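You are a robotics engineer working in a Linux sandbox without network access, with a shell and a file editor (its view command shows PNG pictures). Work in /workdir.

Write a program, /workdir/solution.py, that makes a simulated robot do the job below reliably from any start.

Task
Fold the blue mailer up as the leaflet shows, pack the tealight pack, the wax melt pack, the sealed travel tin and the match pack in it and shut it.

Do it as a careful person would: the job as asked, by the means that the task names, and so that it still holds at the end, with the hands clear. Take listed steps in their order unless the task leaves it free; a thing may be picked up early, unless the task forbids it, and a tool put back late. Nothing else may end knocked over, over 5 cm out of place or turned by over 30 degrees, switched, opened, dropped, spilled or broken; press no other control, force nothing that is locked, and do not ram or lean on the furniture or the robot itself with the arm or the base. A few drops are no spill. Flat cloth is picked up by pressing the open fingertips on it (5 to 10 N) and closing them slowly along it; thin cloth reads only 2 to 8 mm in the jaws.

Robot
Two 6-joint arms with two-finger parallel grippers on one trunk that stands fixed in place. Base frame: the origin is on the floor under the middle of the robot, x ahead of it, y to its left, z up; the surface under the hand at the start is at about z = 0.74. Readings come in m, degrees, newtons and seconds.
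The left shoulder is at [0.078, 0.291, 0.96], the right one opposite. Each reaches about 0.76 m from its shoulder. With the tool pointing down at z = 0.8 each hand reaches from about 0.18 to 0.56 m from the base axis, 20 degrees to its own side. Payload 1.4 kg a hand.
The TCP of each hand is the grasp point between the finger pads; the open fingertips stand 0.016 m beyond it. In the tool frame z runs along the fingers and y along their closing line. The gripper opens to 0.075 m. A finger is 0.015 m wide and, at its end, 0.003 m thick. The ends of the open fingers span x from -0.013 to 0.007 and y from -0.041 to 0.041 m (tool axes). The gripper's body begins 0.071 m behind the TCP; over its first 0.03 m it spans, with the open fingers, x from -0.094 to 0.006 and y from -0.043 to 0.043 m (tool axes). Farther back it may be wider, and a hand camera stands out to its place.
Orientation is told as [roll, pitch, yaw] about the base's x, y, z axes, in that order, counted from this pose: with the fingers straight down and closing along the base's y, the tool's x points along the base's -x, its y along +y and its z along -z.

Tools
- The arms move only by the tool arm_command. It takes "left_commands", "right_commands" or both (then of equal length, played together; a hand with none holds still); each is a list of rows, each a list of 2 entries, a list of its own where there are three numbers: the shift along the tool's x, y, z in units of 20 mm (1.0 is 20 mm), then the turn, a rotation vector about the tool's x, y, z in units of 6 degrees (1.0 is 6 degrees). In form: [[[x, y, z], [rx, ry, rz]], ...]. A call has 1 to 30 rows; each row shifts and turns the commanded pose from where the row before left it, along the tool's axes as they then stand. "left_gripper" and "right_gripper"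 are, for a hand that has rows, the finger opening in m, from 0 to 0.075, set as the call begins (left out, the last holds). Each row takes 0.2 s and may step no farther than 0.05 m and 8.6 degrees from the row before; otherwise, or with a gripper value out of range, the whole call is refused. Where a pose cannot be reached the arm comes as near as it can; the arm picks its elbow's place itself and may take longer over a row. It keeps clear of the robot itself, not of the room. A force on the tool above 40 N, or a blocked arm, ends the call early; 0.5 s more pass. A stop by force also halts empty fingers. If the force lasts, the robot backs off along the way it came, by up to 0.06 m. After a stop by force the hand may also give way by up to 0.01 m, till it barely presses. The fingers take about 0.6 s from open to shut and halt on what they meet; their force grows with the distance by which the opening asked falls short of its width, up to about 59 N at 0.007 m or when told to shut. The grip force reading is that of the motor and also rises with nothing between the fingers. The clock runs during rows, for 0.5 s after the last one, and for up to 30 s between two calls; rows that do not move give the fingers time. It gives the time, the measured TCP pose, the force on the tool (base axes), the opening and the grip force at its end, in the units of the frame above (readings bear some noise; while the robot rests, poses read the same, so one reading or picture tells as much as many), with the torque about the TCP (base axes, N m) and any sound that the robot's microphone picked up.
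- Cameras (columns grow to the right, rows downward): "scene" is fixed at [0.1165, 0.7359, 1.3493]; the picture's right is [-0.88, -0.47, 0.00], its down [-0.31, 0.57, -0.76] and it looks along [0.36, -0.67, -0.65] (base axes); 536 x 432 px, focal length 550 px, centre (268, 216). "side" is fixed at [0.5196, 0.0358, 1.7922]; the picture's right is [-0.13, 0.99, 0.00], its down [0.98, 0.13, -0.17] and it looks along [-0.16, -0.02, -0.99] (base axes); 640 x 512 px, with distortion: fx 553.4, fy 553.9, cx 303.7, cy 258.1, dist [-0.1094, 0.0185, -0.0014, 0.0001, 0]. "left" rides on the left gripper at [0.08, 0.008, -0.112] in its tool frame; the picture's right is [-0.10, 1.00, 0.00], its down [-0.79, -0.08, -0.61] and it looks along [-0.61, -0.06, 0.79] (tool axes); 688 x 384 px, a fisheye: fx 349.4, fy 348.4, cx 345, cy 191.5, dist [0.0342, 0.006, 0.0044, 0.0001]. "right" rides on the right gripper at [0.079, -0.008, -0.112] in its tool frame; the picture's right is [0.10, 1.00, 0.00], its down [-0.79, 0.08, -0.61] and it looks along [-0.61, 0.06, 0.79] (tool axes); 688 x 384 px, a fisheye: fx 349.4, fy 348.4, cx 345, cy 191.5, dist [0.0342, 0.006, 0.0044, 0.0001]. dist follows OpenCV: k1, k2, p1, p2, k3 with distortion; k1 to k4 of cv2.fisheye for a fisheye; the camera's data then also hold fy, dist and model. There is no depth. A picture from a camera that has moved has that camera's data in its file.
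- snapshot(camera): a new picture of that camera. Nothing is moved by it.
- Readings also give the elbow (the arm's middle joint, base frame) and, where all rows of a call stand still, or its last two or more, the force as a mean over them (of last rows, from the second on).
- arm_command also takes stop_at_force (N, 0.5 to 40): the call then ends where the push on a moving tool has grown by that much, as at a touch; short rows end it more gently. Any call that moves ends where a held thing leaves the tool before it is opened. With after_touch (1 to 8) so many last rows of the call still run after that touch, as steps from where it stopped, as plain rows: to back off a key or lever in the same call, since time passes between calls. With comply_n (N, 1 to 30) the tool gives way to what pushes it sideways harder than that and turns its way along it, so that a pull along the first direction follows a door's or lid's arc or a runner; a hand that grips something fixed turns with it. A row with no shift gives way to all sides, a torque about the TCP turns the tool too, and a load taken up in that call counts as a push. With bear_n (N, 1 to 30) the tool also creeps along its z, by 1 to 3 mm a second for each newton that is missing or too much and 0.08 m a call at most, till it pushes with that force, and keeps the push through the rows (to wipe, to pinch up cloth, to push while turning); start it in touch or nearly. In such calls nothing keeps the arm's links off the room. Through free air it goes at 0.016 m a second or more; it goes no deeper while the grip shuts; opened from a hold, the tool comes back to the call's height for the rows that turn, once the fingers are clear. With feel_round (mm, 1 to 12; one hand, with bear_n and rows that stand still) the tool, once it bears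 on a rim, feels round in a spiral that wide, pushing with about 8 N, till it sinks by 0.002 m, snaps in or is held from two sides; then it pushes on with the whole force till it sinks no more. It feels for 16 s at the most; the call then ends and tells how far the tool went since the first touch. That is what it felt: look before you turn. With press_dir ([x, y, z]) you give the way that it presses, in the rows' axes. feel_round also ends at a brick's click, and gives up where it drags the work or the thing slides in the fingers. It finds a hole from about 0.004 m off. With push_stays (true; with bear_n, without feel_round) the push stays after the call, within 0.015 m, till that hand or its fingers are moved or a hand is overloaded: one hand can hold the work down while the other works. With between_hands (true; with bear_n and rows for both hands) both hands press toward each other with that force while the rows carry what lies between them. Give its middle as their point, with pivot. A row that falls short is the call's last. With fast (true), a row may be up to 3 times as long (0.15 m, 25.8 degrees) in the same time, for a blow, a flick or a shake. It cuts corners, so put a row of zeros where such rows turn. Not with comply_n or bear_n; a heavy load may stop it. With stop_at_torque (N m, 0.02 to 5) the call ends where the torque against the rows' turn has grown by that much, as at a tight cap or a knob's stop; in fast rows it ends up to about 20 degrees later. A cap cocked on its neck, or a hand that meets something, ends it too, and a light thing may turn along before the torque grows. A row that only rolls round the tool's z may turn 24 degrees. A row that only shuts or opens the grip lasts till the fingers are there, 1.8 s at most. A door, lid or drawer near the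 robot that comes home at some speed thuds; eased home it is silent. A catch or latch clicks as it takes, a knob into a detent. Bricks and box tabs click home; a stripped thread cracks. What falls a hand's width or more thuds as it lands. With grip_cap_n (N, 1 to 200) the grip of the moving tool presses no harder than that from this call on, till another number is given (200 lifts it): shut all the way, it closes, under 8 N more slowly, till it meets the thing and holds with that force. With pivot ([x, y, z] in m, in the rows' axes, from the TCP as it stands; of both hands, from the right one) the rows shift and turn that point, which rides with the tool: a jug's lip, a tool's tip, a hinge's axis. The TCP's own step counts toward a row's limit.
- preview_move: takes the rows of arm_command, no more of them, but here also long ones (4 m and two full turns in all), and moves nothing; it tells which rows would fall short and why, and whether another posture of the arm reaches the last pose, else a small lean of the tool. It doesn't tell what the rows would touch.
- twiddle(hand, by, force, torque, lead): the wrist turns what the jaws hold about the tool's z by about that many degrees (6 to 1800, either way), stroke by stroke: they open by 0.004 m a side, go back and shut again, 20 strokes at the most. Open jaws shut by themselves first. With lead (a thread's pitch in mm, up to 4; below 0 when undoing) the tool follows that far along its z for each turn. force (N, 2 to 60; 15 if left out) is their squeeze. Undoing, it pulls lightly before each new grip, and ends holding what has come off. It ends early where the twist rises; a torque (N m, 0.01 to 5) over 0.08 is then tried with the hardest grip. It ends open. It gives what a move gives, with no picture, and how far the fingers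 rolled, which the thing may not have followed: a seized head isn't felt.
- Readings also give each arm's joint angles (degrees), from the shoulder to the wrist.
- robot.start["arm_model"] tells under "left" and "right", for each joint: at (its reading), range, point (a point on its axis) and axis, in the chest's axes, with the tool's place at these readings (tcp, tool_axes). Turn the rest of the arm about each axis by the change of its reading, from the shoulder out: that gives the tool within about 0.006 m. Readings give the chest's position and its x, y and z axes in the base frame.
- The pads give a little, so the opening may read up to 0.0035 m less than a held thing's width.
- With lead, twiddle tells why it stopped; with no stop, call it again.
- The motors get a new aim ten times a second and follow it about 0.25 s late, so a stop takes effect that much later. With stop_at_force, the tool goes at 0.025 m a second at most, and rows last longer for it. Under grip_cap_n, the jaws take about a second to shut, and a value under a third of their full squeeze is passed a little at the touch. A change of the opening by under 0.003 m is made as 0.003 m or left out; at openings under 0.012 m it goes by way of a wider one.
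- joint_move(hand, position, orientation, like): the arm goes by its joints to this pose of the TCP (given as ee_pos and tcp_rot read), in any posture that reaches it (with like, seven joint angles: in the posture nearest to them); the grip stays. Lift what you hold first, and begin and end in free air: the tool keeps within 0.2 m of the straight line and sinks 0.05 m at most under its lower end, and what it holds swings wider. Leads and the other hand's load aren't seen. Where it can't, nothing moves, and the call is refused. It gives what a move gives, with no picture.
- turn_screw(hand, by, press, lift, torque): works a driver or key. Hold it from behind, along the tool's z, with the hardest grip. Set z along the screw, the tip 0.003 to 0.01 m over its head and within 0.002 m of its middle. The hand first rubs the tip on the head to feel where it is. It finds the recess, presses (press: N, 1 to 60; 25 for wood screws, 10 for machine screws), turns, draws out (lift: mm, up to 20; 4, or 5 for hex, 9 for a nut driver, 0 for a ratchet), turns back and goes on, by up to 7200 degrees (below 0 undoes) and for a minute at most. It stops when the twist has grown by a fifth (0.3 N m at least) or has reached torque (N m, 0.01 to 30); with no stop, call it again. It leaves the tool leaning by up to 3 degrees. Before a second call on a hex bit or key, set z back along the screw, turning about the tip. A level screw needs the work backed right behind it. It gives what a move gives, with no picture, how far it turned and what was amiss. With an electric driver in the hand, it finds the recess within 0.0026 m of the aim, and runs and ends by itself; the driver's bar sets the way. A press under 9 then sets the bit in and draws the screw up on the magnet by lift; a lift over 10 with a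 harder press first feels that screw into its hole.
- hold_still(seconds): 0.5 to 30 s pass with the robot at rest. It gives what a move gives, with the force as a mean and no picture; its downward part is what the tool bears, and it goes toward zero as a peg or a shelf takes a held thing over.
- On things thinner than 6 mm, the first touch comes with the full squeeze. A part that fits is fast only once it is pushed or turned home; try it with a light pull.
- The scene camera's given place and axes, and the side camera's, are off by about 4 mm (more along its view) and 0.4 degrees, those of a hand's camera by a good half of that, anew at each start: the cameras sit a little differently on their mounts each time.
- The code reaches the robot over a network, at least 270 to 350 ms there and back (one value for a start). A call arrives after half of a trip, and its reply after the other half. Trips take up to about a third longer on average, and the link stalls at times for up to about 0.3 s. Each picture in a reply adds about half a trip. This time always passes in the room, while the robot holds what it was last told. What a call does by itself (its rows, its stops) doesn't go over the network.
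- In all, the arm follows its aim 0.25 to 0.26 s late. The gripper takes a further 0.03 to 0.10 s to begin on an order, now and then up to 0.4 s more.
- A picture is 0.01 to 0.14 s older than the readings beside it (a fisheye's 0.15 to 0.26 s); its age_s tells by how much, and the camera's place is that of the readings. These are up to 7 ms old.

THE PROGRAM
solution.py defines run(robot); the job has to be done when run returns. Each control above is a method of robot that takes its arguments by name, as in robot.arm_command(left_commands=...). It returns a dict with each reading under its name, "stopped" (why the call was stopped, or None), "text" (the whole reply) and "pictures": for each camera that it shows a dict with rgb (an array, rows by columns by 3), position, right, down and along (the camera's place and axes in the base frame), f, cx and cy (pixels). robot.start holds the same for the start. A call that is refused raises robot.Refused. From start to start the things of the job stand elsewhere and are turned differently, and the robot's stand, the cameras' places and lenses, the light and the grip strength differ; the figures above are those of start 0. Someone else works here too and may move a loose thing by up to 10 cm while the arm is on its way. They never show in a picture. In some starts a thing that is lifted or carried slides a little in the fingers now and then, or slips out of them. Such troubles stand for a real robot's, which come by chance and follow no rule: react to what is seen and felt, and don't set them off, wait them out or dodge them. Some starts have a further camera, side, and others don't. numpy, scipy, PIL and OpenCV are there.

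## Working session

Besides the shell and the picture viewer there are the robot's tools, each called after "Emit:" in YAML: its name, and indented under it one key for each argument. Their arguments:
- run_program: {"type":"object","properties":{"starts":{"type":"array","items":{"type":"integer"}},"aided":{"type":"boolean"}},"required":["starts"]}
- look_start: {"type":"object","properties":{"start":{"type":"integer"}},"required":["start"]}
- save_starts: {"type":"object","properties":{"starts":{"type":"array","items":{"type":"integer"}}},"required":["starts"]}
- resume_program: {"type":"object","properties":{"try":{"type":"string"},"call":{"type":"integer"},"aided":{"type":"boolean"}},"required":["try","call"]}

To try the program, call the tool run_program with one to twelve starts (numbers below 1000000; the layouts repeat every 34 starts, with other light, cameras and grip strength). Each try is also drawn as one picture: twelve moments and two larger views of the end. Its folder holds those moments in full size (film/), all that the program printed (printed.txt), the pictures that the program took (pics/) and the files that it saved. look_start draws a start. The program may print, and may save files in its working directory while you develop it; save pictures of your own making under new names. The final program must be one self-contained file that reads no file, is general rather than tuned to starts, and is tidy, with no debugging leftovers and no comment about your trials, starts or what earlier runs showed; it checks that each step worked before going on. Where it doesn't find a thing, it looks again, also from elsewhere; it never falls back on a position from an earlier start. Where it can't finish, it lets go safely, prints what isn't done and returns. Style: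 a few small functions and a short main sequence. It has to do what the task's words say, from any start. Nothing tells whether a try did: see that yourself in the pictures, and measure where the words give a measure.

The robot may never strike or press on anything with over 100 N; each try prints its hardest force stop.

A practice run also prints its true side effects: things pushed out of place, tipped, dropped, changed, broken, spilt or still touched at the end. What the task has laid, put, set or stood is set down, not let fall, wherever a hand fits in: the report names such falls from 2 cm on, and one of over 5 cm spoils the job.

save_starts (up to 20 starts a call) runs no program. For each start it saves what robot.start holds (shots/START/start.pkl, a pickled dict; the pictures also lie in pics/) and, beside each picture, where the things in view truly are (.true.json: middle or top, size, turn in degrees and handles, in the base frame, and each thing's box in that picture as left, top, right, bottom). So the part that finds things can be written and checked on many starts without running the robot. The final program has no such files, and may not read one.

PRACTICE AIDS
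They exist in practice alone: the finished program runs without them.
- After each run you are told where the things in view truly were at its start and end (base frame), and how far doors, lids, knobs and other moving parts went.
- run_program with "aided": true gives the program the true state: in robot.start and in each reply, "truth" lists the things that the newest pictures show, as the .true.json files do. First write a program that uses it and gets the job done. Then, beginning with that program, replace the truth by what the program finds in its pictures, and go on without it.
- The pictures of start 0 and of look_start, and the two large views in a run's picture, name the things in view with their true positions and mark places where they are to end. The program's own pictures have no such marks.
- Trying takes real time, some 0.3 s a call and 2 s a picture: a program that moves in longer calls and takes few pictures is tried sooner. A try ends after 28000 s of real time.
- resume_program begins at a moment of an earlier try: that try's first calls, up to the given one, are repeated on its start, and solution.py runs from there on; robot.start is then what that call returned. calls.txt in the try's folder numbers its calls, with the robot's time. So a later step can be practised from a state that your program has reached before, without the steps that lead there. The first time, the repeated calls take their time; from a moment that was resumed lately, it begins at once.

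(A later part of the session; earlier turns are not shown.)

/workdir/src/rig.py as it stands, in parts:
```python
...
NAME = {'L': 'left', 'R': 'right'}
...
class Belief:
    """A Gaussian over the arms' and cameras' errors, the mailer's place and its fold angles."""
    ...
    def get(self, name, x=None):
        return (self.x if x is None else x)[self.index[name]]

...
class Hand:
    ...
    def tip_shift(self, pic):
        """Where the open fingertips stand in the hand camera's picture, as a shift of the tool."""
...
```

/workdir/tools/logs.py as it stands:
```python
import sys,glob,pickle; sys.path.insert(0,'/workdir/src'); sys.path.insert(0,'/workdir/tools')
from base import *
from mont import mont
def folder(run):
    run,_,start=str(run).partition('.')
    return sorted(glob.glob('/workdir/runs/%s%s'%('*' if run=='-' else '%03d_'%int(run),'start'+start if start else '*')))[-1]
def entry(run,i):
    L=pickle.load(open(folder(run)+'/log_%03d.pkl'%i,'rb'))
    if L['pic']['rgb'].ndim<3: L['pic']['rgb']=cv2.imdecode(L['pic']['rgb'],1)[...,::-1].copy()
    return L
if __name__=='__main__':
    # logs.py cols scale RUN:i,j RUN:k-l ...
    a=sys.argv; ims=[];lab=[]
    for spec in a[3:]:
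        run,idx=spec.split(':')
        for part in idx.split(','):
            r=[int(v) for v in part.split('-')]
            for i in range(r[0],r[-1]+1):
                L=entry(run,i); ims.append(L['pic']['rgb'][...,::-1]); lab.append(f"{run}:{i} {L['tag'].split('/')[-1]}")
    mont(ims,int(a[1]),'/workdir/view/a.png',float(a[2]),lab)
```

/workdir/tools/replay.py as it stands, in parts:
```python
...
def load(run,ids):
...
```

```bash
cd /workdir; grep -v "felt\|sweep" runs/080_start76/log.txt | cut -c1-215 | sed -n 1,135p | sed 's/  */ /g; s/ at [0-9]* [-0-9]* [-0-9]*//'
```

```text
 280.0 c162 ===== fold_ears
 282.3 c163 park/fly | L -85 -287 173 e 3 -0 -2 F -0.3 -0.0 1.0 w0.0
 283.7 c164 pinch/hover | R -32 -54 90 e -2 4 5 F -0.0 0.0 -1.4 w40.0
 283.7 c167 #3 LOOK pinch/hover n483 ag0.99 err 4 -3 0 front=77(80) back=81(80) lid=9(8) bearR=-18(-6) 0.8s
 288.1 c168 face_robot/pinch | R -30 -63 32 e -0 1 7 F 0.3 0.0 -2.0 w52.9
 289.7 c169 face_robot/pinch | R -29 -63 33 e 1 -5 8 F -0.1 0.5 -1.8 w2.5
 294.8 c170 face_robot/carry | R -50 74 31 e 3 -1 6 F -0.2 -0.7 -2.9 w2.5
 295.8 c171 face_robot/let_go | R -29 -55 31 e 1 3 6 F 0.7 -0.2 -3.0 w2.5
 297.4 c172 face_robot/let_go | R -29 -55 31 e 1 3 6 F 0.5 -0.0 -3.0 w39.6
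 299.5 c173 face_robot/let_go | R -34 -59 82 e -4 -1 -3 F -0.4 -0.3 1.3 w39.6
 299.5 c176 #6 LOOK fold_ears/face_robot n370 ag0.97 err 10 -1 -1 bearR=-18(-6) 0.7s
 304.4 c177 hand_over/stand_by | L 171 -42 109 e 1 -2 -1 F -0.3 0.1 0.3 w0.0
 305.6 c178 pinch/hover | R -52 -60 86 e -2 -2 1 F 0.6 0.1 -0.9 w39.6
 305.6 c181 #9 LOOK pinch/hover n343 ag0.98 err 9 -2 -0 0.7s
 309.8 c182 hand_over/pinch | R -52 -61 29 e -2 2 4 F 1.0 0.1 -2.9 w49.5
 311.5 c183 hand_over/pinch | R -50 -58 28 e -0 -0 3 F 0.5 -0.0 -1.7 w2.5
 313.3 c184 hand_over/bear | R -51 -58 28 e -1 0 3 F 0.5 -0.4 -11.7 w2.5
 316.4 c185 fold_ear/fetch_back_ear | L 115 109 12 e 2 0 2 F -1.1 0.5 -0.6 w0.0 | R -51 -58 28 e -1 0 3 F 0.5 -0.4 -11.7 w2.5
 327.1 c189 fold_ear/fetch_back_ear | L 185 38 61 e -0 -3 -3 F 0.2 -0.1 0.7 w0.0 | R -51 -58 28 e -1 0 3 F 0.6 -0.0 -12.1 w2.5
 331.5 c190 fold_ears/fold_ear | L 132 41 15 e 0 -6 -3 F -0.4 0.6 -1.2 w0.0 | R -51 -58 28 e -1 0 3 F 0.6 -0.0 -12.1 w2.5
 338.6 c193 fold_ears/fold_ear | L 45 59 26 e -3 11 8 F -0.2 0.9 -0.4 w0.0 | R -51 -58 28 e -1 -0 3 F 0.9 -1.4 -14.2 w2.5
 345.3 c195 fold_ears/fold_ear | L 162 25 69 e 0 -2 -2 F 0.2 -0.7 1.4 w0.0 | R -51 -58 28 e -1 0 3 F 0.5 -0.2 -11.9 w2.5
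 345.3 c198 #12 LOOK fold_ears/fold_ear n293 ag0.99 err 7 -2 -1 front=93(90) bearL=45(97) 0.7s
 351.6 c199 fold_ear/fetch_back_ear | L 113 107 6 e -1 -2 1 F -0.3 0.2 -0.2 w0.0 | R -50 -64 27 e 0 -1 2 F 0.3 -0.3 -11.3 w2.5
 362.9 c204 fold_ear/fetch_back_ear | L 183 40 60 e -1 -3 -6 F 1.6 -0.8 1.7 w0.0 | R -50 -63 28 e -0 -0 3 F 0.1 -0.3 -11.4 w2.5
 367.3 c205 fold_ears/fold_ear | L 132 46 20 e 1 -3 -0 F -1.4 2.0 -2.5 w0.0 | R -50 -63 28 e -1 -0 3 F 0.2 -0.3 -11.4 w2.5
 375.3 c209 fold_ears/fold_ear | L 45 57 25 e -3 7 5 F -0.5 1.1 -0.4 w0.0 | R -50 -64 27 e -1 -1 2 F 0.6 -1.3 -13.5 w2.5
 381.7 c211 fold_ears/fold_ear | L 161 29 74 e -2 -0 -1 F 0.2 -1.0 1.3 w0.0 | R -50 -63 28 e -1 -0 3 F 0.2 -0.1 -11.6 w2.5
 381.7 c214 #15 LOOK fold_ears/fold_ear n441 ag0.99 err 6 -3 0 bearL=104(102) 0.7s
 386.4 c215 fold_ears/fold_ear | L 125 -85 13 e 0 -3 -2 F 1.0 -0.0 2.0 w0.0 | R -49 -64 27 e 0 -2 2 F -0.1 -0.2 -10.9 w2.5
 396.1 c219 fold_ears/fold_ear | L 54 -42 11 e 0 -5 -2 F -0.8 -1.4 0.5 w0.0 | R -48 -64 27 e 1 -2 2 F 0.4 0.9 -13.5 w2.5
 402.4 c221 fold_ears/fold_ear | L 164 -28 58 e 2 -2 -4 F 0.0 0.3 1.5 w0.0 | R -49 -63 27 e 0 -1 2 F -0.3 -0.0 -11.0 w2.5
 402.4 c224 #18 LOOK fold_ears/fold_ear n427 ag0.99 err 4 -2 0 fearL=81(96) 0.6s
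 406.2 c225 hand_over/let_go | R -50 -62 27 e -1 -2 2 F -0.4 0.3 -1.0 w2.5
 407.9 c226 hand_over/let_go | R -50 -61 27 e -1 -2 2 F -0.2 0.3 -1.3 w40.5
 409.9 c227 hand_over/let_go | R -50 -62 95 e -0 -2 0 F -0.4 0.5 -0.3 w40.5
 411.5 c228 hand_over/stand_by | R 173 -39 113 e 3 1 3 F -0.6 -0.3 -1.5 w40.5
 413.2 c229 pinch/hover | L -50 -61 82 e 0 -3 -3 F -0.8 0.0 1.7 w40.0
 413.2 c232 #21 LOOK pinch/hover n488 ag0.98 err 2 -1 0 front=93(80) back=66(66) fearL=82(96) 0.7s
 417.3 c233 hand_over/pinch | L -49 -57 27 e 1 1 2 F 0.5 0.3 -1.1 w40.0
 419.3 c234 hand_over/pinch | L -49 -57 26 e 1 1 1 F 0.5 0.3 -1.0 w2.1
 421.2 c235 hand_over/bear | L -50 -56 27 e 0 2 2 F 0.6 -0.5 -11.1 w2.1
 424.2 c236 fold_ear/fetch_back_ear | L -49 -56 27 e 1 2 2 F 0.5 -0.5 -11.0 w2.1 | R 117 110 13 e 3 1 8 F -2.4 1.1 -2.4 w0.0
 434.5 c240 fold_ear/fetch_back_ear | L -50 -56 27 e -0 2 2 F 0.5 -0.6 -11.0 w2.1 | R 185 40 66 e 1 -4 -0 F -0.2 -0.5 -0.5 w0.0
 438.9 c241 fold_ears/fold_ear | L -50 -56 27 e -0 2 2 F 0.4 -0.6 -10.9 w2.1 | R 137 47 23 e 5 -2 3 F -3.3 5.7 -7.6 w0.0
 446.1 c244 fold_ears/fold_ear | L -52 -56 27 e -2 2 2 F 1.0 -1.9 -13.1 w2.1 | R 46 64 36 e -2 14 16 F -1.7 2.7 -5.0 w0.0
 452.6 c246 fold_ears/fold_ear | L -50 -56 27 e -0 2 2 F 0.3 -0.7 -10.8 w2.1 | R 164 26 74 e 2 -3 -1 F -0.9 1.5 -2.0 w0.0
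 452.6 c249 #24 LOOK fold_ears/fold_ear n539 ag0.99 err 3 -0 -0 front=93(90) fearL=81(96) bearR=0(-0) 0.7s
 458.9 c250 fold_ear/fetch_back_ear | L -47 -58 27 e 1 2 2 F 0.2 -0.7 -10.6 w2.1 | R 115 109 11 e 1 -0 6 F -1.0 0.3 -1.8 w0.0
 469.4 c254 fold_ear/fetch_back_ear | L -47 -58 27 e 1 2 2 F 0.2 -0.7 -10.4 w2.1 | R 185 41 65 e 1 -3 -2 F 0.1 -0.0 -0.6 w0.0
 473.8 c255 fold_ears/fold_ear | L -47 -58 27 e 0 2 2 F 0.2 -0.7 -10.5 w2.1 | R 136 46 22 e 4 -2 2 F -2.8 5.4 -7.1 w0.0
 481.0 c258 fold_ears/fold_ear | L -47 -59 27 e 1 0 2 F 0.6 -1.9 -12.6 w2.1 | R 46 66 37 e -2 16 17 F -1.7 2.9 -5.1 w0.0
 487.4 c260 fold_ears/fold_ear | L -47 -58 27 e 1 2 2 F 0.1 -0.7 -10.5 w2.1 | R 167 28 75 e 5 -1 -1 F -0.6 1.1 -1.8 w0.0
 487.4 c263 #27 LOOK fold_ears/fold_ear n535 ag0.99 err 3 -1 -0 fearL=81(96) bearR=4(3) 0.7s
 487.4 c263 !! WITHDRAW an ear does not stay in
 487.4 c264 #28 PEEK failed err 3 -1 -0 front=93(90) back=76(?) lid=8(?) fearL=81(96) bearL=104(102) bearR=4(3)
 507.2 c271 park/fly | R 325 -123 174 e -1 -3 -1 F 0.6 0.0 1.5 w17.9
 507.2 c271 joint_move
 511.6 c273 park/fly | L -333 -134 175 e 1 -1 0 F 0.1 0.2 0.0 w20.0
 511.6 c273 joint_move
 512.7 c278 #32 LOOK attempt/regain n968 ag0.97 err 2 -0 0 fearL=82(96) 1.2s
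 518.4 c279 hand_over/stand_by | R 173 -40 111 e 3 -0 1 F -0.6 0.0 -0.8 w17.9
 521.7 c280 pinch/hover | L -51 -61 85 e -1 -3 -0 F -0.0 -0.1 0.1 w40.0
 521.7 c283 #35 LOOK pinch/hover n499 ag0.98 err 2 -2 0 front=83(80) fearL=102(96) 0.7s
 525.8 c284 hand_over/pinch | L -49 -64 27 e 1 1 2 F 0.3 0.1 -0.9 w53.1
 527.4 c285 hand_over/pinch | L -49 -59 27 e 1 -1 2 F 0.1 -0.2 -0.4 w2.1
 529.2 c286 hand_over/bear | L -50 -57 26 e -0 1 1 F 0.4 -0.6 -10.5 w2.1
 532.3 c287 fold_ear/fetch_back_ear | L -50 -57 26 e 0 1 1 F 0.4 -0.6 -10.6 w2.1 | R 115 111 9 e 2 1 3 F -0.8 0.3 -1.0 w0.0
 542.5 c291 fold_ear/fetch_back_ear | L -50 -57 26 e 0 1 1 F 0.3 -0.6 -10.5 w2.1 | R 182 42 61 e -2 -2 -5 F 2.9 -2.2 1.6 w0.0
 547.0 c292 fold_ears/fold_ear | L -50 -57 26 e -0 1 1 F 0.3 -0.6 -10.5 w2.1 | R 133 46 19 e 1 -2 -1 F -0.8 1.5 -1.9 w0.0
 554.2 c295 fold_ears/fold_ear | L -49 -58 26 e 1 -0 1 F 0.7 -1.9 -12.6 w2.1 | R 44 64 30 e -3 15 11 F 0.1 0.3 -0.6 w0.0
 560.6 c297 fold_ears/fold_ear | L -49 -57 26 e 1 1 1 F 0.3 -0.5 -10.5 w2.1 | R 162 28 74 e 0 -1 -1 F -0.4 -0.2 0.4 w0.0
 560.6 c300 #38 LOOK fold_ears/fold_ear n515 ag0.99 err 2 -0 -0 front=93(90) 0.7s
 567.1 c301 fold_ear/fetch_back_ear | L -48 -58 26 e 1 0 1 F 0.3 -0.5 -10.6 w2.1 | R 114 111 8 e 0 1 3 F -0.3 0.0 -0.7 w0.0
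 577.4 c305 fold_ear/fetch_back_ear | L -48 -57 26 e 0 1 1 F 0.3 -0.5 -10.6 w2.1 | R 182 43 62 e -2 -1 -4 F 2.4 -1.4 1.8 w0.0
 581.9 c306 fold_ears/fold_ear | L -48 -57 26 e 0 1 1 F 0.4 -0.5 -10.6 w2.1 | R 132 50 20 e 0 1 1 F 0.3 -0.0 0.3 w0.0
 589.9 c310 fold_ears/fold_ear | L -48 -58 26 e 0 -0 1 F 0.6 -1.9 -12.6 w2.1 | R 45 61 29 e -2 12 10 F -0.9 1.6 -1.8 w0.0
 596.3 c312 fold_ears/fold_ear | L -47 -58 27 e 1 1 2 F 0.2 -0.6 -10.5 w2.1 | R 164 28 74 e 1 -1 -1 F -0.6 0.2 -0.5 w0.0
 596.3 c315 #41 LOOK fold_ears/fold_ear n525 ag0.99 err 3 -0 0 bearR=96(93) 0.7s
 600.9 c316 fold_ears/fold_ear | L -47 -58 26 e 1 0 1 F 0.1 -0.6 -10.3 w2.1 | R 127 -82 18 e 1 -0 2 F -0.8 0.3 -2.2 w0.0
 610.5 c320 fold_ears/fold_ear | L -48 -57 26 e 1 1 1 F 0.7 0.3 -12.8 w2.1 | R 50 -44 12 e -3 -7 -1 F -0.6 -0.9 -0.0 w0.0
 616.9 c322 fold_ears/fold_ear | L -48 -58 26 e 0 1 1 F 0.1 -0.6 -10.4 w2.1 | R 164 -25 60 e 2 -0 -2 F -0.1 -0.2 1.1 w0.0
 616.9 c325 #44 LOOK fold_ears/fold_ear n522 ag0.99 err 4 -1 0 fearR=84(96) 0.6s
 616.9 c325 ===== fold_sides
 621.2 c326 fold_sides/carry | L -51 -50 28 e 2 -2 3 F 0.5 0.5 -1.7 w2.1
 623.0 c327 fold_sides/bear | L -49 -61 26 e -0 -1 1 F 0.1 -0.5 -10.5 w2.1
 623.0 c330 #47 LOOK attempt/fold_sides n534 ag0.99 err 3 -1 0 fearR=84(96) 0.7s
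 627.5 c331 fold_sides/right_back | L -47 -58 26 e 1 -1 1 F 0.2 -0.4 -10.6 w2.1 | R 99 96 84 e -0 -0 -1 F -0.4 0.5 0.2 w75.0
 631.5 c332 fold_sides/right_back | L -47 -58 26 e 1 -2 1 F 0.1 0.2 -12.0 w2.1 | R 101 14 82 e 3 -4 -3 F -0.2 -0.8 0.1 w75.0
 633.9 c333 fold_sides/right_back | L -47 -58 26 e 1 -1 1 F 0.1 -0.5 -10.5 w2.1 | R 160 50 87 e -1 2 1 F 0.1 -0.6 0.2 w75.0
 633.9 c336 #50 LOOK fold_sides/right_back n412 ag0.98 err 3 -1 0 0.6s
 639.1 c337 fold_sides/roll_side | L -48 -58 26 e 1 -2 1 F 0.1 -0.5 -10.5 w2.1 | R 264 -13 52 e -1 2 2 F -0.2 -0.6 -0.2 w0.0
 641.4 c338 roll_side/heel | L -59 -58 52 e -2 -1 -4 F -0.2 0.0 1.3 w2.5
 643.5 c339 fold_sides/roll_side | R 190 -13 8 e 5 2 -2 F -1.3 0.3 -0.7 w0.0
 646.1 c340 roll_side/bear | L -41 -51 33 e 7 5 8 F -0.7 -0.7 -17.8 w2.5
 648.2 c341 fold_sides/roll_side | L -41 -51 33 e 7 6 8 F 0.7 -0.7 -20.8 w2.5 | R 155 -14 73 e -10 1 4 F 1.2 -0.4 1.7 w0.0
 648.2 c344 #53 LOOK fold_sides/roll_side n209 ag0.98 err -2 2 -2 front=93(89) fearR=84(95) 0.9s
 653.6 c345 fold_sides/roll_side | L -45 -55 33 e 7 6 8 F 0.3 -0.5 -18.4 w2.5 | R 81 -23 60 e 2 -8 -6 F -0.3 0.2 -0.7 w46.2
 653.6 c348 #56 LOOK fold_sides/curl_side n164 ag0.95 err 6 -1 1 outerR=86(1) topR=30(0) fearR=84(95) 0.9s
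 658.7 c349 fold_sides/curl_side | L -51 -62 33 e 7 5 8 F -0.2 -0.5 -18.4 w2.5 | R 84 -25 21 e 9 -10 -9 F 0.2 0.0 -0.5 w46.2
 660.0 c350 fold_sides/latch_side | L -51 -62 33 e 7 5 8 F -0.2 -0.5 -18.4 w2.5 | R 83 -21 20 e 4 -6 -4 F -0.4 0.6 -1.5 w32.2
 661.6 c351 fold_sides/latch_side | L -51 -62 33 e 7 5 8 F -0.2 -0.5 -18.4 w2.5 | R 86 -29 4 e 6 -14 -10 F -0.3 0.3 -1.4 w32.2
 663.5 c352 fold_sides/latch_side | L -49 -62 33 e 9 5 8 F -0.3 -0.6 -18.1 w2.5 | R 78 -26 3 e -10 -11 -9 F 1.4 0.3 3.5 w2.1
 664.8 c353 fold_sides/latch_side | L -49 -62 33 e 9 5 8 F -0.3 -0.6 -18.1 w2.5 | R 85 -18 12 e -5 -3 -2 F 0.5 0.4 0.6 w14.0
 666.4 c354 fold_sides/latch_side | L -49 -62 33 e 9 5 8 F -0.3 -0.6 -18.1 w2.5 | R 85 -17 12 e -5 -2 -2 F 0.5 0.1 0.9 w6.2
 669.9 c355 fold_sides/latch_side | L -49 -62 33 e 9 5 8 F -0.4 -0.6 -18.0 w2.5 | R 85 -29 -2 e -5 -14 -14 F 2.0 -1.7 -11.3 w6.4
 673.0 c356 fold_sides/latch_side | L -49 -62 33 e 9 5 8 F -0.3 -0.6 -18.1 w2.5 | R 84 -22 5 e -6 -7 -7 F 0.9 -0.4 3.2 w6.2
 674.2 c357 fold_sides/latch_side | L -49 -62 33 e 9 5 8 F -0.3 -0.6 -18.1 w2.5 | R 88 -18 11 e -2 -3 -3 F 0.6 -0.3 1.6 w14.3
 675.7 c358 fold_sides/latch_side | L -49 -62 33 e 9 5 8 F -0.3 -0.6 -18.1 w2.5 | R 87 -17 11 e -3 -2 -3 F 0.6 -0.4 1.7 w8.5
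 679.1 c359 fold_sides/latch_side | L -49 -62 33 e 9 5 8 F -0.4 -0.6 -18.0 w2.5 | R 87 -29 -2 e -3 -14 -14 F 1.6 -1.5 -11.7 w7.8
 682.2 c360 fold_sides/latch_side | L -49 -62 33 e 9 5 8 F -0.4 -0.6 -18.0 w2.5 | R 85 -19 7 e -5 -4 -5 F 0.9 -0.4 2.4 w7.6
 683.5 c361 fold_sides/latch_side | L -49 -62 33 e 9 5 8 F -0.3 -0.6 -18.0 w2.5 | R 87 -17 11 e -3 -2 -3 F 0.4 -0.4 1.6 w13.6
 684.9 c362 fold_sides/latch_side | L -49 -62 33 e 9 5 8 F -0.3 -0.6 -18.0 w2.5 | R 88 -18 11 e -2 -3 -3 F 0.1 -0.1 1.0 w7.1
 688.8 c363 fold_sides/latch_side | L -49 -62 33 e 9 5 8 F -0.4 -0.7 -17.9 w2.5 | R 87 -31 -2 e -3 -16 -14 F 1.7 -1.5 -16.3 w7.6
 692.5 c364 fold_sides/latch_side | L -49 -62 33 e 9 5 8 F -0.3 -0.7 -17.9 w2.5 | R 86 -18 9 e -4 -3 -3 F 0.2 0.3 0.8 w7.1
 693.8 c365 fold_sides/latch_side | L -49 -62 33 e 9 5 8 F -0.3 -0.7 -17.9 w2.5 | R 88 -17 11 e -2 -2 -3 F 0.0 -0.2 1.4 w14.3
 695.2 c366 fold_sides/latch_side | L -49 -62 33 e 9 5 8 F -0.3 -0.7 -17.9 w2.5 | R 88 -17 11 e -2 -2 -3 F -0.1 -0.4 1.4 w8.5
 699.0 c367 fold_sides/latch_side | L -49 -62 33 e 9 5 8 F -0.4 -0.7 -17.9 w2.5 | R 89 -31 -2 e -1 -16 -14 F 1.6 -1.5 -16.4 w8.7
 702.7 c368 fold_sides/latch_side | L -49 -62 33 e 9 5 8 F -0.3 -0.7 -17.9 w2.5 | R 87 -18 9 e -3 -3 -3 F 0.7 0.4 1.2 w8.5
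 704.0 c369 fold_sides/latch_side | L -49 -62 33 e 9 5 8 F -0.3 -0.7 -17.9 w2.5 | R 87 -16 12 e -3 -1 -2 F 0.4 -0.0 0.8 w14.5
 705.6 c370 fold_sides/latch_side | L -49 -62 33 e 9 5 8 F -0.3 -0.7 -17.9 w2.5 | R 88 -16 13 e -2 -1 -1 F 0.1 0.2 0.4 w6.9
 709.8 c371 fold_sides/latch_side | L -48 -61 33 e 10 6 8 F -0.6 -0.7 -17.5 w2.5 | R 90 -34 -3 e -0 -19 -15 F 1.9 -1.9 -20.4 w5.7
 713.9 c372 fold_sides/latch_side | L -48 -61 33 e 10 6 8 F -0.6 -0.7 -17.6 w2.5 | R 86 -22 4 e -4 -7 -8 F 1.0 -0.3 3.9 w5.3
 716.0 c373 fold_sides/latch_side | L -48 -61 33 e 10 6 8 F -0.6 -0.7 -17.5 w2.5 | R 87 -22 4 e -3 -7 -8 F 0.5 -0.3 3.4 w35.2
 718.2 c374 fold_sides/latch_side | L -47 -61 33 e 10 6 8 F -0.6 -0.7 -17.5 w2.5 | R 116 -13 109 e -4 2 -1 F -0.1 -0.5 1.2 w35.2
 718.2 c374 !! WITHDRAW a side wall does not click home
 718.2 c375 #57 PEEK failed err 5 3 2 front=93(89) back=86(?) lid=9(?) fearL=97(96) bearL=101(102) outerR=90(-0) topR=68(0) innerR=100(?) fearR=84(84) bearR=97(93)
 735.4 c382 park/fly | R 316 -152 179 e -4 1 5 F 0.3 -0.3 -3.7 w53.4
 735.4 c382 joint_move
 739.8 c384 park/fly | L -338 -145 175 e 2 -0 0 F -0.1 0.1 -0.2 w20.5
 739.8 c384 joint_move
 740.8 c389 #61 LOOK attempt/regain n758 ag0.97 err 2 0 0 outerR=42(0) topR=83(0) innerR=98(-0) 1.2s
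 746.5 c390 hand_over/stand_by | R 172 -42 111 e 2 -2 1 F -0.5 -0.0 -0.4 w53.4
 749.8 c391 pinch/hover | L -53 -59 86 e -3 -1 1 F 0.4 0.2 -0.9 w40.5
 749.8 c394 #64 LOOK pinch/hover n333 ag0.98 err 2 -0 -0 front=86(80) topR=84(0) innerR=98(-0) 0.8s
```

```bash
cd /workdir; grep -v "felt\|sweep\|latch_side\|park\|joint_move" runs/080_start76/log.txt | cut -c1-215 | sed -n '/c391/,$p' | sed 's/  */ /g; s/ at [0-9]* [-0-9]* [-0-9]*//' | head -30; python3 tools/logs.py 3 0.7 80.76:48-56
```

```text
 749.8 c391 pinch/hover | L -53 -59 86 e -3 -1 1 F 0.4 0.2 -0.9 w40.5
 749.8 c394 #64 LOOK pinch/hover n333 ag0.98 err 2 -0 -0 front=86(80) topR=84(0) innerR=98(-0) 0.8s
 753.9 c395 hand_over/pinch | L -50 -61 27 e 0 2 2 F 0.5 0.2 -1.3 w50.6
 755.5 c396 hand_over/pinch | L -50 -58 26 e 0 -0 1 F 0.2 -0.1 -0.5 w2.1
 757.4 c397 hand_over/bear | L -51 -57 26 e -1 1 1 F 0.4 -0.7 -10.5 w2.1
 759.5 c398 fold_sides/carry | L -57 -62 28 e 3 1 3 F 0.5 0.2 -1.2 w2.1
 761.3 c399 fold_sides/bear | L -49 -56 26 e 1 2 1 F 0.4 -0.6 -10.4 w2.1
 761.3 c402 #67 LOOK attempt/fold_sides n283 ag0.98 err 3 -0 -0 front=89(90) back=80(79) topR=84(0) innerR=98(-0) 0.8s
 766.1 c403 fold_sides/right_back | L -50 -58 26 e 1 1 1 F 0.4 -0.6 -10.4 w2.1 | R 96 68 82 e -2 -1 -4 F 1.0 -0.3 1.3 w75.0
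 769.5 c404 fold_sides/right_back | L -50 -58 26 e 1 1 1 F 0.3 0.1 -11.9 w2.1 | R 100 12 82 e 1 -6 -3 F 0.1 -0.9 0.5 w75.0
 772.0 c405 fold_sides/right_back | L -50 -58 26 e 1 1 1 F 0.3 -0.6 -10.4 w2.1 | R 157 48 87 e -4 0 1 F 0.8 -0.3 0.4 w75.0
 772.0 c408 #70 LOOK fold_sides/right_back n368 ag0.96 err 3 -0 -0 outerR=43(0) topR=84(0) innerR=97(-0) 0.7s
 777.8 c409 fold_sides/raise_side | L -50 -58 26 e 1 1 1 F 0.4 -0.5 -10.6 w2.1 | R 137 -14 57 e 1 1 4 F -1.2 0.4 -1.6 w62.1
 780.7 c410 fold_sides/raise_side | L -50 -58 27 e 1 1 2 F 1.4 -0.6 -12.7 w2.1 | R 60 -19 64 e -9 -4 4 F -0.3 0.6 -0.4 w62.1
 783.9 c411 fold_sides/curl_side | L -50 -58 26 e 1 1 1 F 0.4 -0.5 -10.6 w2.1 | R 83 -26 20 e 8 -11 -10 F 0.1 0.1 -0.1 w46.0
 843.5 c436 !! WITHDRAW a side wall does not click home
 843.5 c437 #71 PEEK failed err 4 5 1 front=89(90) back=86(?) lid=8(?) fearL=97(96) bearL=101(102) outerR=90(-0) topR=68(0) innerR=100(?) fearR=84(84) bearR=97(93)
 865.4 c451 #75 LOOK attempt/regain n749 ag0.96 err 0 0 -0 outerR=48(-0) topR=86(0) innerR=97(-0) 1.7s
 871.7 c452 hand_over/stand_by | R 169 -40 109 e -1 -0 -1 F 0.1 -0.2 0.8 w53.4
 875.1 c453 pinch/hover | L -53 -59 83 e -3 -1 -2 F 0.1 0.1 0.2 w40.0
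 875.1 c456 #78 LOOK pinch/hover n347 ag0.98 err 1 -2 -1 front=83(80) topR=73(0) innerR=109(-0) 0.8s
 879.2 c457 hand_over/pinch | L -49 -68 28 e 1 -0 3 F 0.7 0.1 -1.8 w59.1
 880.9 c458 hand_over/pinch | L -48 -59 26 e 2 -1 1 F 0.3 0.0 -0.5 w2.1
 882.7 c459 hand_over/bear | L -49 -58 26 e 1 -0 1 F 0.3 -0.6 -10.3 w2.1
 884.7 c460 fold_sides/carry | L -53 -60 27 e 2 -1 2 F 0.2 0.1 -0.8 w2.1
 886.6 c461 fold_sides/bear | L -49 -58 26 e 1 -0 1 F 0.4 -0.5 -10.6 w2.1
 886.6 c464 #81 LOOK attempt/fold_sides n252 ag0.97 err 4 -0 -0 front=92(90) back=82(81) topR=73(0) innerR=109(-0) 0.7s
 891.1 c465 fold_sides/right_back | L -48 -60 26 e 1 -1 1 F 0.3 -0.5 -10.5 w2.1 | R 97 65 80 e -2 1 -6 F 1.0 0.3 1.2 w75.0
 894.4 c466 fold_sides/right_back | L -48 -60 26 e 1 -1 1 F 0.3 0.2 -12.0 w2.1 | R 97 13 83 e -2 -5 -3 F 0.6 -0.8 0.6 w75.0
 896.8 c467 fold_sides/right_back | L -48 -60 26 e 1 -1 1 F 0.3 -0.4 -10.5 w2.1 | R 159 46 88 e -2 -2 2 F 0.3 -0.4 0.1 w75.0
```

View /workdir/view/a.png

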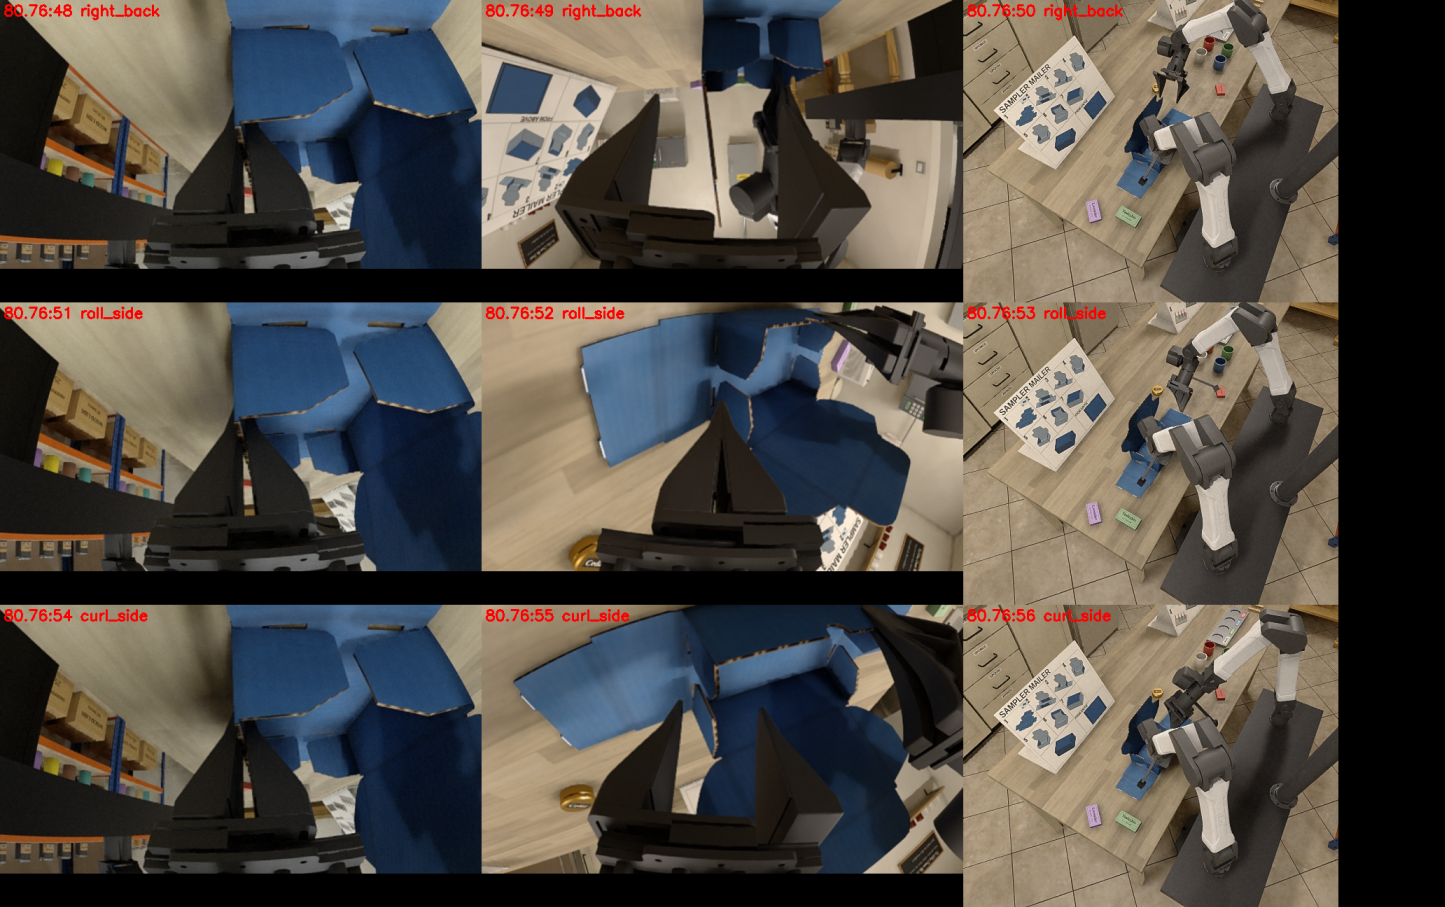

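```bash
cd /workdir; echo "holder lag after heel:"; grep -h "roll_side/bear" runs/0{71,74,78,79}_start*/log.txt | awk '{for(i=1;i<=NF;i++) if($i=="e") print $(i+1), $(i+3), $NF}' | sort -k2,2n -k1,1n | uniq -c | awk '{printf "%sx(%s,%s,%s) ",$1,$2,$3,$4}'; echo; echo "back at ears:"; for f in runs/0{71,74,78,79}_start*/log.txt; do sed -n '/===== fold_ears/,/===== fold_sides/p' $f | grep -o " back=[0-9]*([0-9?]*)" | tr -d '\n' | sed 's/ back=/ /g'; echo -n " |"; done; echo; sed -n '/===== raise_back/,/===== raise_front/p' runs/078_start76/log.txt | grep "LOOK\|felt back 1[45]" | cut -c1-170 | sed 's/  */ /g' | tail -42
```

```text
holder lag after heel:
1x(-6,-1,w2.3) 1x(-3,-1,w2.2) 1x(-1,-1,w2.2) 3x(-3,-0,w2.2) 1x(-2,0,w2.2) 1x(-2,0,w2.3) 1x(-1,-0,w2.2) 1x(-1,0,w2.1) 1x(1,-0,w2.2) 1x(-8,1,w2.2) 2x(-6,1,w2.1) 1x(-6,1,w2.2) 3x(-5,1,w2.2) 1x(-5,1,w2.3) 3x(-3,1,w2.2) 3x(-3,1,w2.3) 1x(-2,1,w2.2) 2x(-2,1,w2.3) 1x(-1,1,w2.1) 2x(-1,1,w2.2) 1x(-1,1,w2.3) 1x(1,1,w2.1) 1x(1,1,w2.3) 1x(-5,2,w2.1) 1x(-4,2,w2.0) 3x(-4,2,w2.1) 2x(-4,2,w2.2) 2x(-3,2,w2.1) 1x(-2,2,w2.1) 3x(-2,2,w2.2) 1x(-2,2,w2.4) 2x(-1,2,w2.0) 3x(-1,2,w2.1) 3x(-1,2,w2.2) 1x(-1,2,w2.3) 1x(-0,2,w2.0) 1x(-0,2,w2.1) 1x(-0,2,w2.2) 1x(0,2,w2.2) 1x(1,2,w2.0) 1x(1,2,w2.2) 1x(-4,3,w2.2) 2x(-3,3,w2.0) 1x(-3,3,w2.3) 1x(-2,3,w2.0) 1x(-2,3,w2.1) 1x(-2,3,w2.2) 2x(-2,3,w2.3) 1x(-1,3,w2.2) 1x(0,3,w2.2) 1x(1,3,w2.4) 1x(-4,4,w2.2) 4x(-3,4,w2.2) 1x(-3,4,w2.3) 2x(-2,4,w2.3) 1x(-1,4,w2.1) 1x(-1,4,w2.3) 1x(-0,4,w2.2) 1x(1,4,w2.0) 1x(1,4,w2.3) 1x(3,4,w2.2) 1x(-2,5,w2.3) 1x(-1,6,w2.1) 1x(-11,16,w2.4) 
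back at ears:
 89(76) 78(73) | 85(82) 85(73) 75(70) | 89(77) | 86(75) | 86(73) | | 88(75) 75(71) | 88(76) 77(71) | 90(78) 78(72) | 88(73) 74(68) | 88(76) 78(72) | 86(73) | 75(74) | | 73(72) | 73(73) | 75(74) | 71(70) | 77(75) | | 75(74) | 74(73) | 74(72) | 72(71) | 77(76) | 74(73) | 78(77) | 86(82) 72(71) | 73(72) | | 72(71) | 72(72) | 73(72) | 81(78) 81(78) 80(78) 82(78) 81(78) 81(78) | | 86(84) 76(75) | | | | 71(70) | 74(72) | 72(70) | 68(67) | 78(78) | | 85(81) 74(73) | 70(69) | 72(71) |
 102.5 c64 #29 LOOK hold/hover n502 ag1.00 at 382 57 187 err 6 -4 0 0.5s
 121.6 c72 #32 LOOK raise_back/crack_lid n460 ag1.00 at 381 58 187 err 5 -3 0 lid=11(11) 0.5s
 125.8 c76 #35 LOOK hold/hover n586 ag0.99 at 381 59 187 err 5 -2 -0 0.6s
 158.2 c89 felt back 146>141.8 T4.4
 159.3 c90 felt back 146>142.0 T5.2
 160.3 c91 felt back 146>142.2 T5.9
 161.4 c92 felt back 146>142.5 T6.4
 162.5 c93 felt back 146>143.3 T7.1
 163.6 c94 felt back 146>143.7 T7.4
 164.6 c95 felt back 146>143.6 T7.9
 165.7 c96 felt back 146>144.4 T8.0
 166.8 c97 felt back 146>144.1 T8.4
 167.8 c98 felt back 146>144.1 T8.7
 168.9 c99 felt back 146>144.1 T9.0
 169.9 c100 felt back 146>144.4 T9.2
 171.0 c101 felt back 146>144.3 T9.4
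 172.0 c102 felt back 146>144.9 T9.5
 186.8 c109 #38 LOOK raise_back/push_back_wall n433 ag0.99 at 381 59 187 err 5 -2 0 back=83(82) bearL=-22(-1) bearR=-22(-1) 0.6s
 191.9 c114 #41 LOOK hold/hover n372 ag0.99 at 381 59 187 err 5 -2 0 bearL=-21(-1) bearR=-22(-1) 0.6s
 206.5 c121 felt back 151>143.8 T4.3
 207.5 c122 felt back 151>144.2 T6.5
 208.6 c123 felt back 151>144.9 T8.0
 209.6 c124 felt back 151>145.4 T9.3
 210.7 c125 felt back 151>146.8 T10.0
 211.7 c126 felt back 151>147.5 T10.4
 212.8 c127 felt back 151>148.1 T10.8
 213.9 c128 felt back 151>148.8 T11.1
 215.0 c129 felt back 151>149.1 T11.3
 216.1 c130 felt back 151>149.9 T11.2
 231.1 c137 #44 LOOK raise_back/push_back_wall n525 ag0.99 at 381 59 187 err 5 -2 0 lid=7(7) bearL=-7(-6) bearR=-21(-6) 0.8s
```

```bash
cd /workdir; cat > /tmp/s9.py <<'E'
import sys,glob,pickle; sys.path.insert(0,'/workdir/src')
from main import *
np.set_printoptions(precision=1,suppress=True,linewidth=200)
for d in ('078_start76','079_start76','078_start72','079_start72','078_start68','079_start68'):
    S=pickle.load(open(glob.glob('/workdir/runs/%s/state_raise_back*'%d)[0],'rb')); B=Belief(); B.x=S['x']
    for h in 'LR':
        e=B.get(NAME[h]); print(d,h,'shift',S['H'][h][2]*1000,'q',np.degrees(e[:6]),'t',e[6:9]*1000,'r',np.degrees(e[9:]))
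print()
A=[]
for f in sorted(glob.glob('/workdir/runs/07[1489]_start*/state_raise_back*')):
    S=pickle.load(open(f,'rb')); A+=[S['H'][h][2]*1000 for h in 'LR']
A=np.array(A); print(len(A),A.mean(0),A.std(0),abs(A).max(0),'zero',(abs(A).sum(1)==0).sum())
E
python3 /tmp/s9.py; sed -n '/===== raise_back/,/===== fold_ears/p' runs/079_start76/log.txt | grep "LOOK\|felt back 1[45]\|felt front 14" | cut -c1-170 | sed 's/  */ /g' | tail -22; grep -l "roll_side/bear.* e -11 . 16\|roll_side/bear.* e -11 .. 16" runs/07*/log.txt
```

```text
078_start76 L shift [0.6 0.4 0.1] q [ 0.9  0.3  0.3 -3.   1.5 -2.5] t [-3.1 -3.2  3.6] r [-0.1 -0.6  0.4]
078_start76 R shift [-4.4  2.2 13.1] q [-0.1 -0.   0.  -0.8 -0.3 -3.9] t [ 2.4  2.3 -3.6] r [-0.4 -1.  -0.2]
079_start76 L shift [0.6 0.4 0.1] q [ 0.8  0.4  0.  -2.9  1.5 -2.5] t [-2.8 -1.4  2.6] r [-0.1 -0.7  0.3]
079_start76 R shift [ 2.5 -2.4 -0.5] q [-0.1 -0.7  1.4 -2.5 -0.4 -3.9] t [0.9 2.1 0.4] r [-0.5  0.1  0.4]
078_start72 L shift [ 0.2 -1.1 -0.4] q [ 0.3 -0.1  0.3 -3.2  1.  -4.3] t [-4.6 -9.6  2.5] r [-0.3 -0.3 -0.1]
078_start72 R shift [ 0.5 -0.3  1.2] q [ 0.4  0.3 -0.3  0.4  2.7 -1.2] t [2.7 0.9 0.9] r [ 0.  -0.4 -0.1]
079_start72 L shift [ 0.2 -1.1 -0.4] q [ 0.3 -0.   0.3 -3.2  1.  -4.2] t [-4.6 -9.6  3.4] r [-0.4 -0.4 -0.2]
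079_start72 R shift [ 0.6 -0.3  1.1] q [ 0.3  0.2  0.   0.1  2.6 -1.3] t [2.5 1.9 1.8] r [-0.  -0.4 -0.1]
078_start68 L shift [-0.5  1.8  0.2] q [ 0.2  0.1  0.8 -2.4  0.5  2.1] t [3.5 1.2 3.1] r [ 0.1 -0.8  0.1]
078_start68 R shift [ 0.7  1.4 -1.7] q [-0.5  0.   0.8 -3.3 -2.6  2.9] t [-4.8 -5.2  4. ] r [ 0.  -0.3 -0.3]
079_start68 L shift [-0.5  1.9  0.2] q [ 0.1  0.1  0.8 -2.3  0.4  2. ] t [2.2 1.7 2.9] r [ 0.1 -0.8  0.2]
079_start68 R shift [ 0.7  1.4 -1.7] q [-0.5  0.1  0.9 -3.5 -2.6  2.9] t [-5.2 -4.7  4.9] r [ 0.  -0.2 -0.3]

96 [ 0.3 -0.3 -0. ] [1.6 1.4 2.6] [ 4.4  5.4 13.1] zero 0
 118.1 c75 #36 LOOK hold/hover n561 ag1.00 at 385 56 189 err 6 -1 -0 0.8s
 137.4 c83 #39 LOOK raise_back/crack_lid n473 ag1.00 at 385 57 189 err 6 -0 -0 lid=9(9) 0.6s
 141.6 c87 #42 LOOK hold/hover n592 ag1.00 at 385 57 189 err 6 -0 -0 0.6s
 173.8 c100 felt back 146>132.9 T8.6
 175.0 c101 felt back 146>134.7 T12.5
 176.3 c102 felt back 146>137.6 T15.4
 177.3 c103 felt back 146>138.9 T17.7
 178.4 c104 felt back 146>141.5 T19.1
 179.5 c105 felt back 146>141.9 T20.2
 180.7 c106 felt back 146>144.2 T20.7
 181.7 c107 felt back 146>145.3 T20.4
 196.8 c114 #45 LOOK raise_back/push_back_wall n599 ag0.99 at 385 57 189 err 6 0 0 back=92(92) lid=-1(-1) bearL=-28(-28) bearR=-28(-28) 0.8s
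 217.3 c124 #48 LOOK hold/hover n516 ag1.00 at 389 47 189 err 6 1 -0 TILT9 back=90(88) bearR=-27(-23) 0.9s
 233.2 c130 felt front 147>136.2 T9.2
 234.6 c131 felt front 147>139.3 T11.4
 235.7 c132 felt front 147>140.8 T13.1
 236.7 c133 felt front 147>142.9 T14.3
 237.8 c134 felt front 147>144.4 T14.9
 238.8 c135 felt front 147>145.3 T15.2
 239.9 c136 felt front 147>146.0 T15.3
 247.4 c141 #51 LOOK raise_front/push_front_wall n515 ag0.99 at 389 47 188 err 6 1 0 front=90(87) fearL=-16(-15) fearR=-14(-15) 0.7s
runs/078_start69/log.txt
```

```bash
cd /workdir; cat > /tmp/ts.py <<'E'
import sys,glob,re; sys.path.insert(0,'/workdir/tools')
from replay import *
np.set_printoptions(precision=1,suppress=True,linewidth=200)
runs=[re.search(r'(\d+)_start(\d+)',f) for f in sorted(glob.glob('/workdir/runs/07[1489]_start*')+glob.glob('/workdir/runs/069_start*'))]
runs=['%d.%s'%(int(m[1]),m[2]) for m in runs]
D={}
for run in runs:
    job=load(run,[1])
    for i in range(3,24):
        L=entry(run,i)
        if L['tag'].endswith('calibrate'):
            H=job.rig.hands[L['cam'][0].upper()]; s=H.tip_shift(dict(L['raw'],rgb=L['pic']['rgb']))
            D.setdefault((run,L['cam']),[]).append((i,None if s is None else s*1000))
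pickle.dump(D,open('/tmp/ts.pkl','wb'))
M=[];n=0;none=0
for k,v in D.items():
    S=np.array([s for _,s in v if s is not None]); n+=len(v); none+=len(v)-len(S); m=np.median(S,0); M.append(m)
    if abs(S-m).max()>2.5 or len(S)<4 or abs(S[0]-m).max()>1.5: print(k,'n',len(S),'of',len(v),'med',m,'|',' '.join('#%d%s'%(i,s) for i,s in v if s is not None and abs(s-m).max()>1.5))
M=np.array(M); print(n,none,M.mean(0),M.std(0),abs(M).max(0))
E
python3 /tmp/ts.py | cut -c1-220
```

```text
('69.17', 'right') n 3 of 4 med [ 1.9  0.3 -1.3] | 
('69.20', 'right') n 5 of 6 med [ 4.1  1.2 -2. ] | #14[ 7.1  2.4 -6.7]
('69.22', 'left') n 3 of 4 med [ 2.3  2.2 -3.1] | 
('71.10', 'left') n 3 of 5 med [ 2.3 -0.7 -2. ] | 
('71.10', 'right') n 4 of 4 med [-2.8  0.5  0.3] | #13[-5.8  2.6  6.3]
('71.14', 'left') n 3 of 4 med [ 0.8 -1.3  3.8] | 
('71.32', 'left') n 6 of 6 med [ 0.2  0.8 -2.6] | #8[-5.9  3.4  7.9]
('71.33', 'right') n 3 of 6 med [-0.6  0.5 -0. ] | 
('74.48', 'left') n 3 of 4 med [ 0.3 -0.9 -2. ] | 
('74.54', 'right') n 5 of 6 med [ 2.5 -3.5 -3.5] | #13[  6.8  -1.5 -10.5] #15[-5.3  1.8 11.9]
('78.74', 'right') n 6 of 6 med [ 0.5 -0.2 -1. ] | #12[ 4.1  1.3 -7.1]
('78.76', 'right') n 5 of 6 med [ 2.5 -2.4 -0.5] | #12[-4.4  2.2 13.1]
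('79.82', 'left') n 3 of 4 med [ 0.4 -0.3  1.3] | 
('79.84', 'left') n 5 of 6 med [-0.2  0.8 -1.1] | #10[-3.1 -1.2  4.1]
('79.85', 'right') n 4 of 4 med [ 0.2  0.8 -1.4] | #14[-3.8  3.7  6.3]
653 37 [ 0.4 -0.3 -0.4] [1.6 1.5 2.2] [4.1 5.4 5.9]
```

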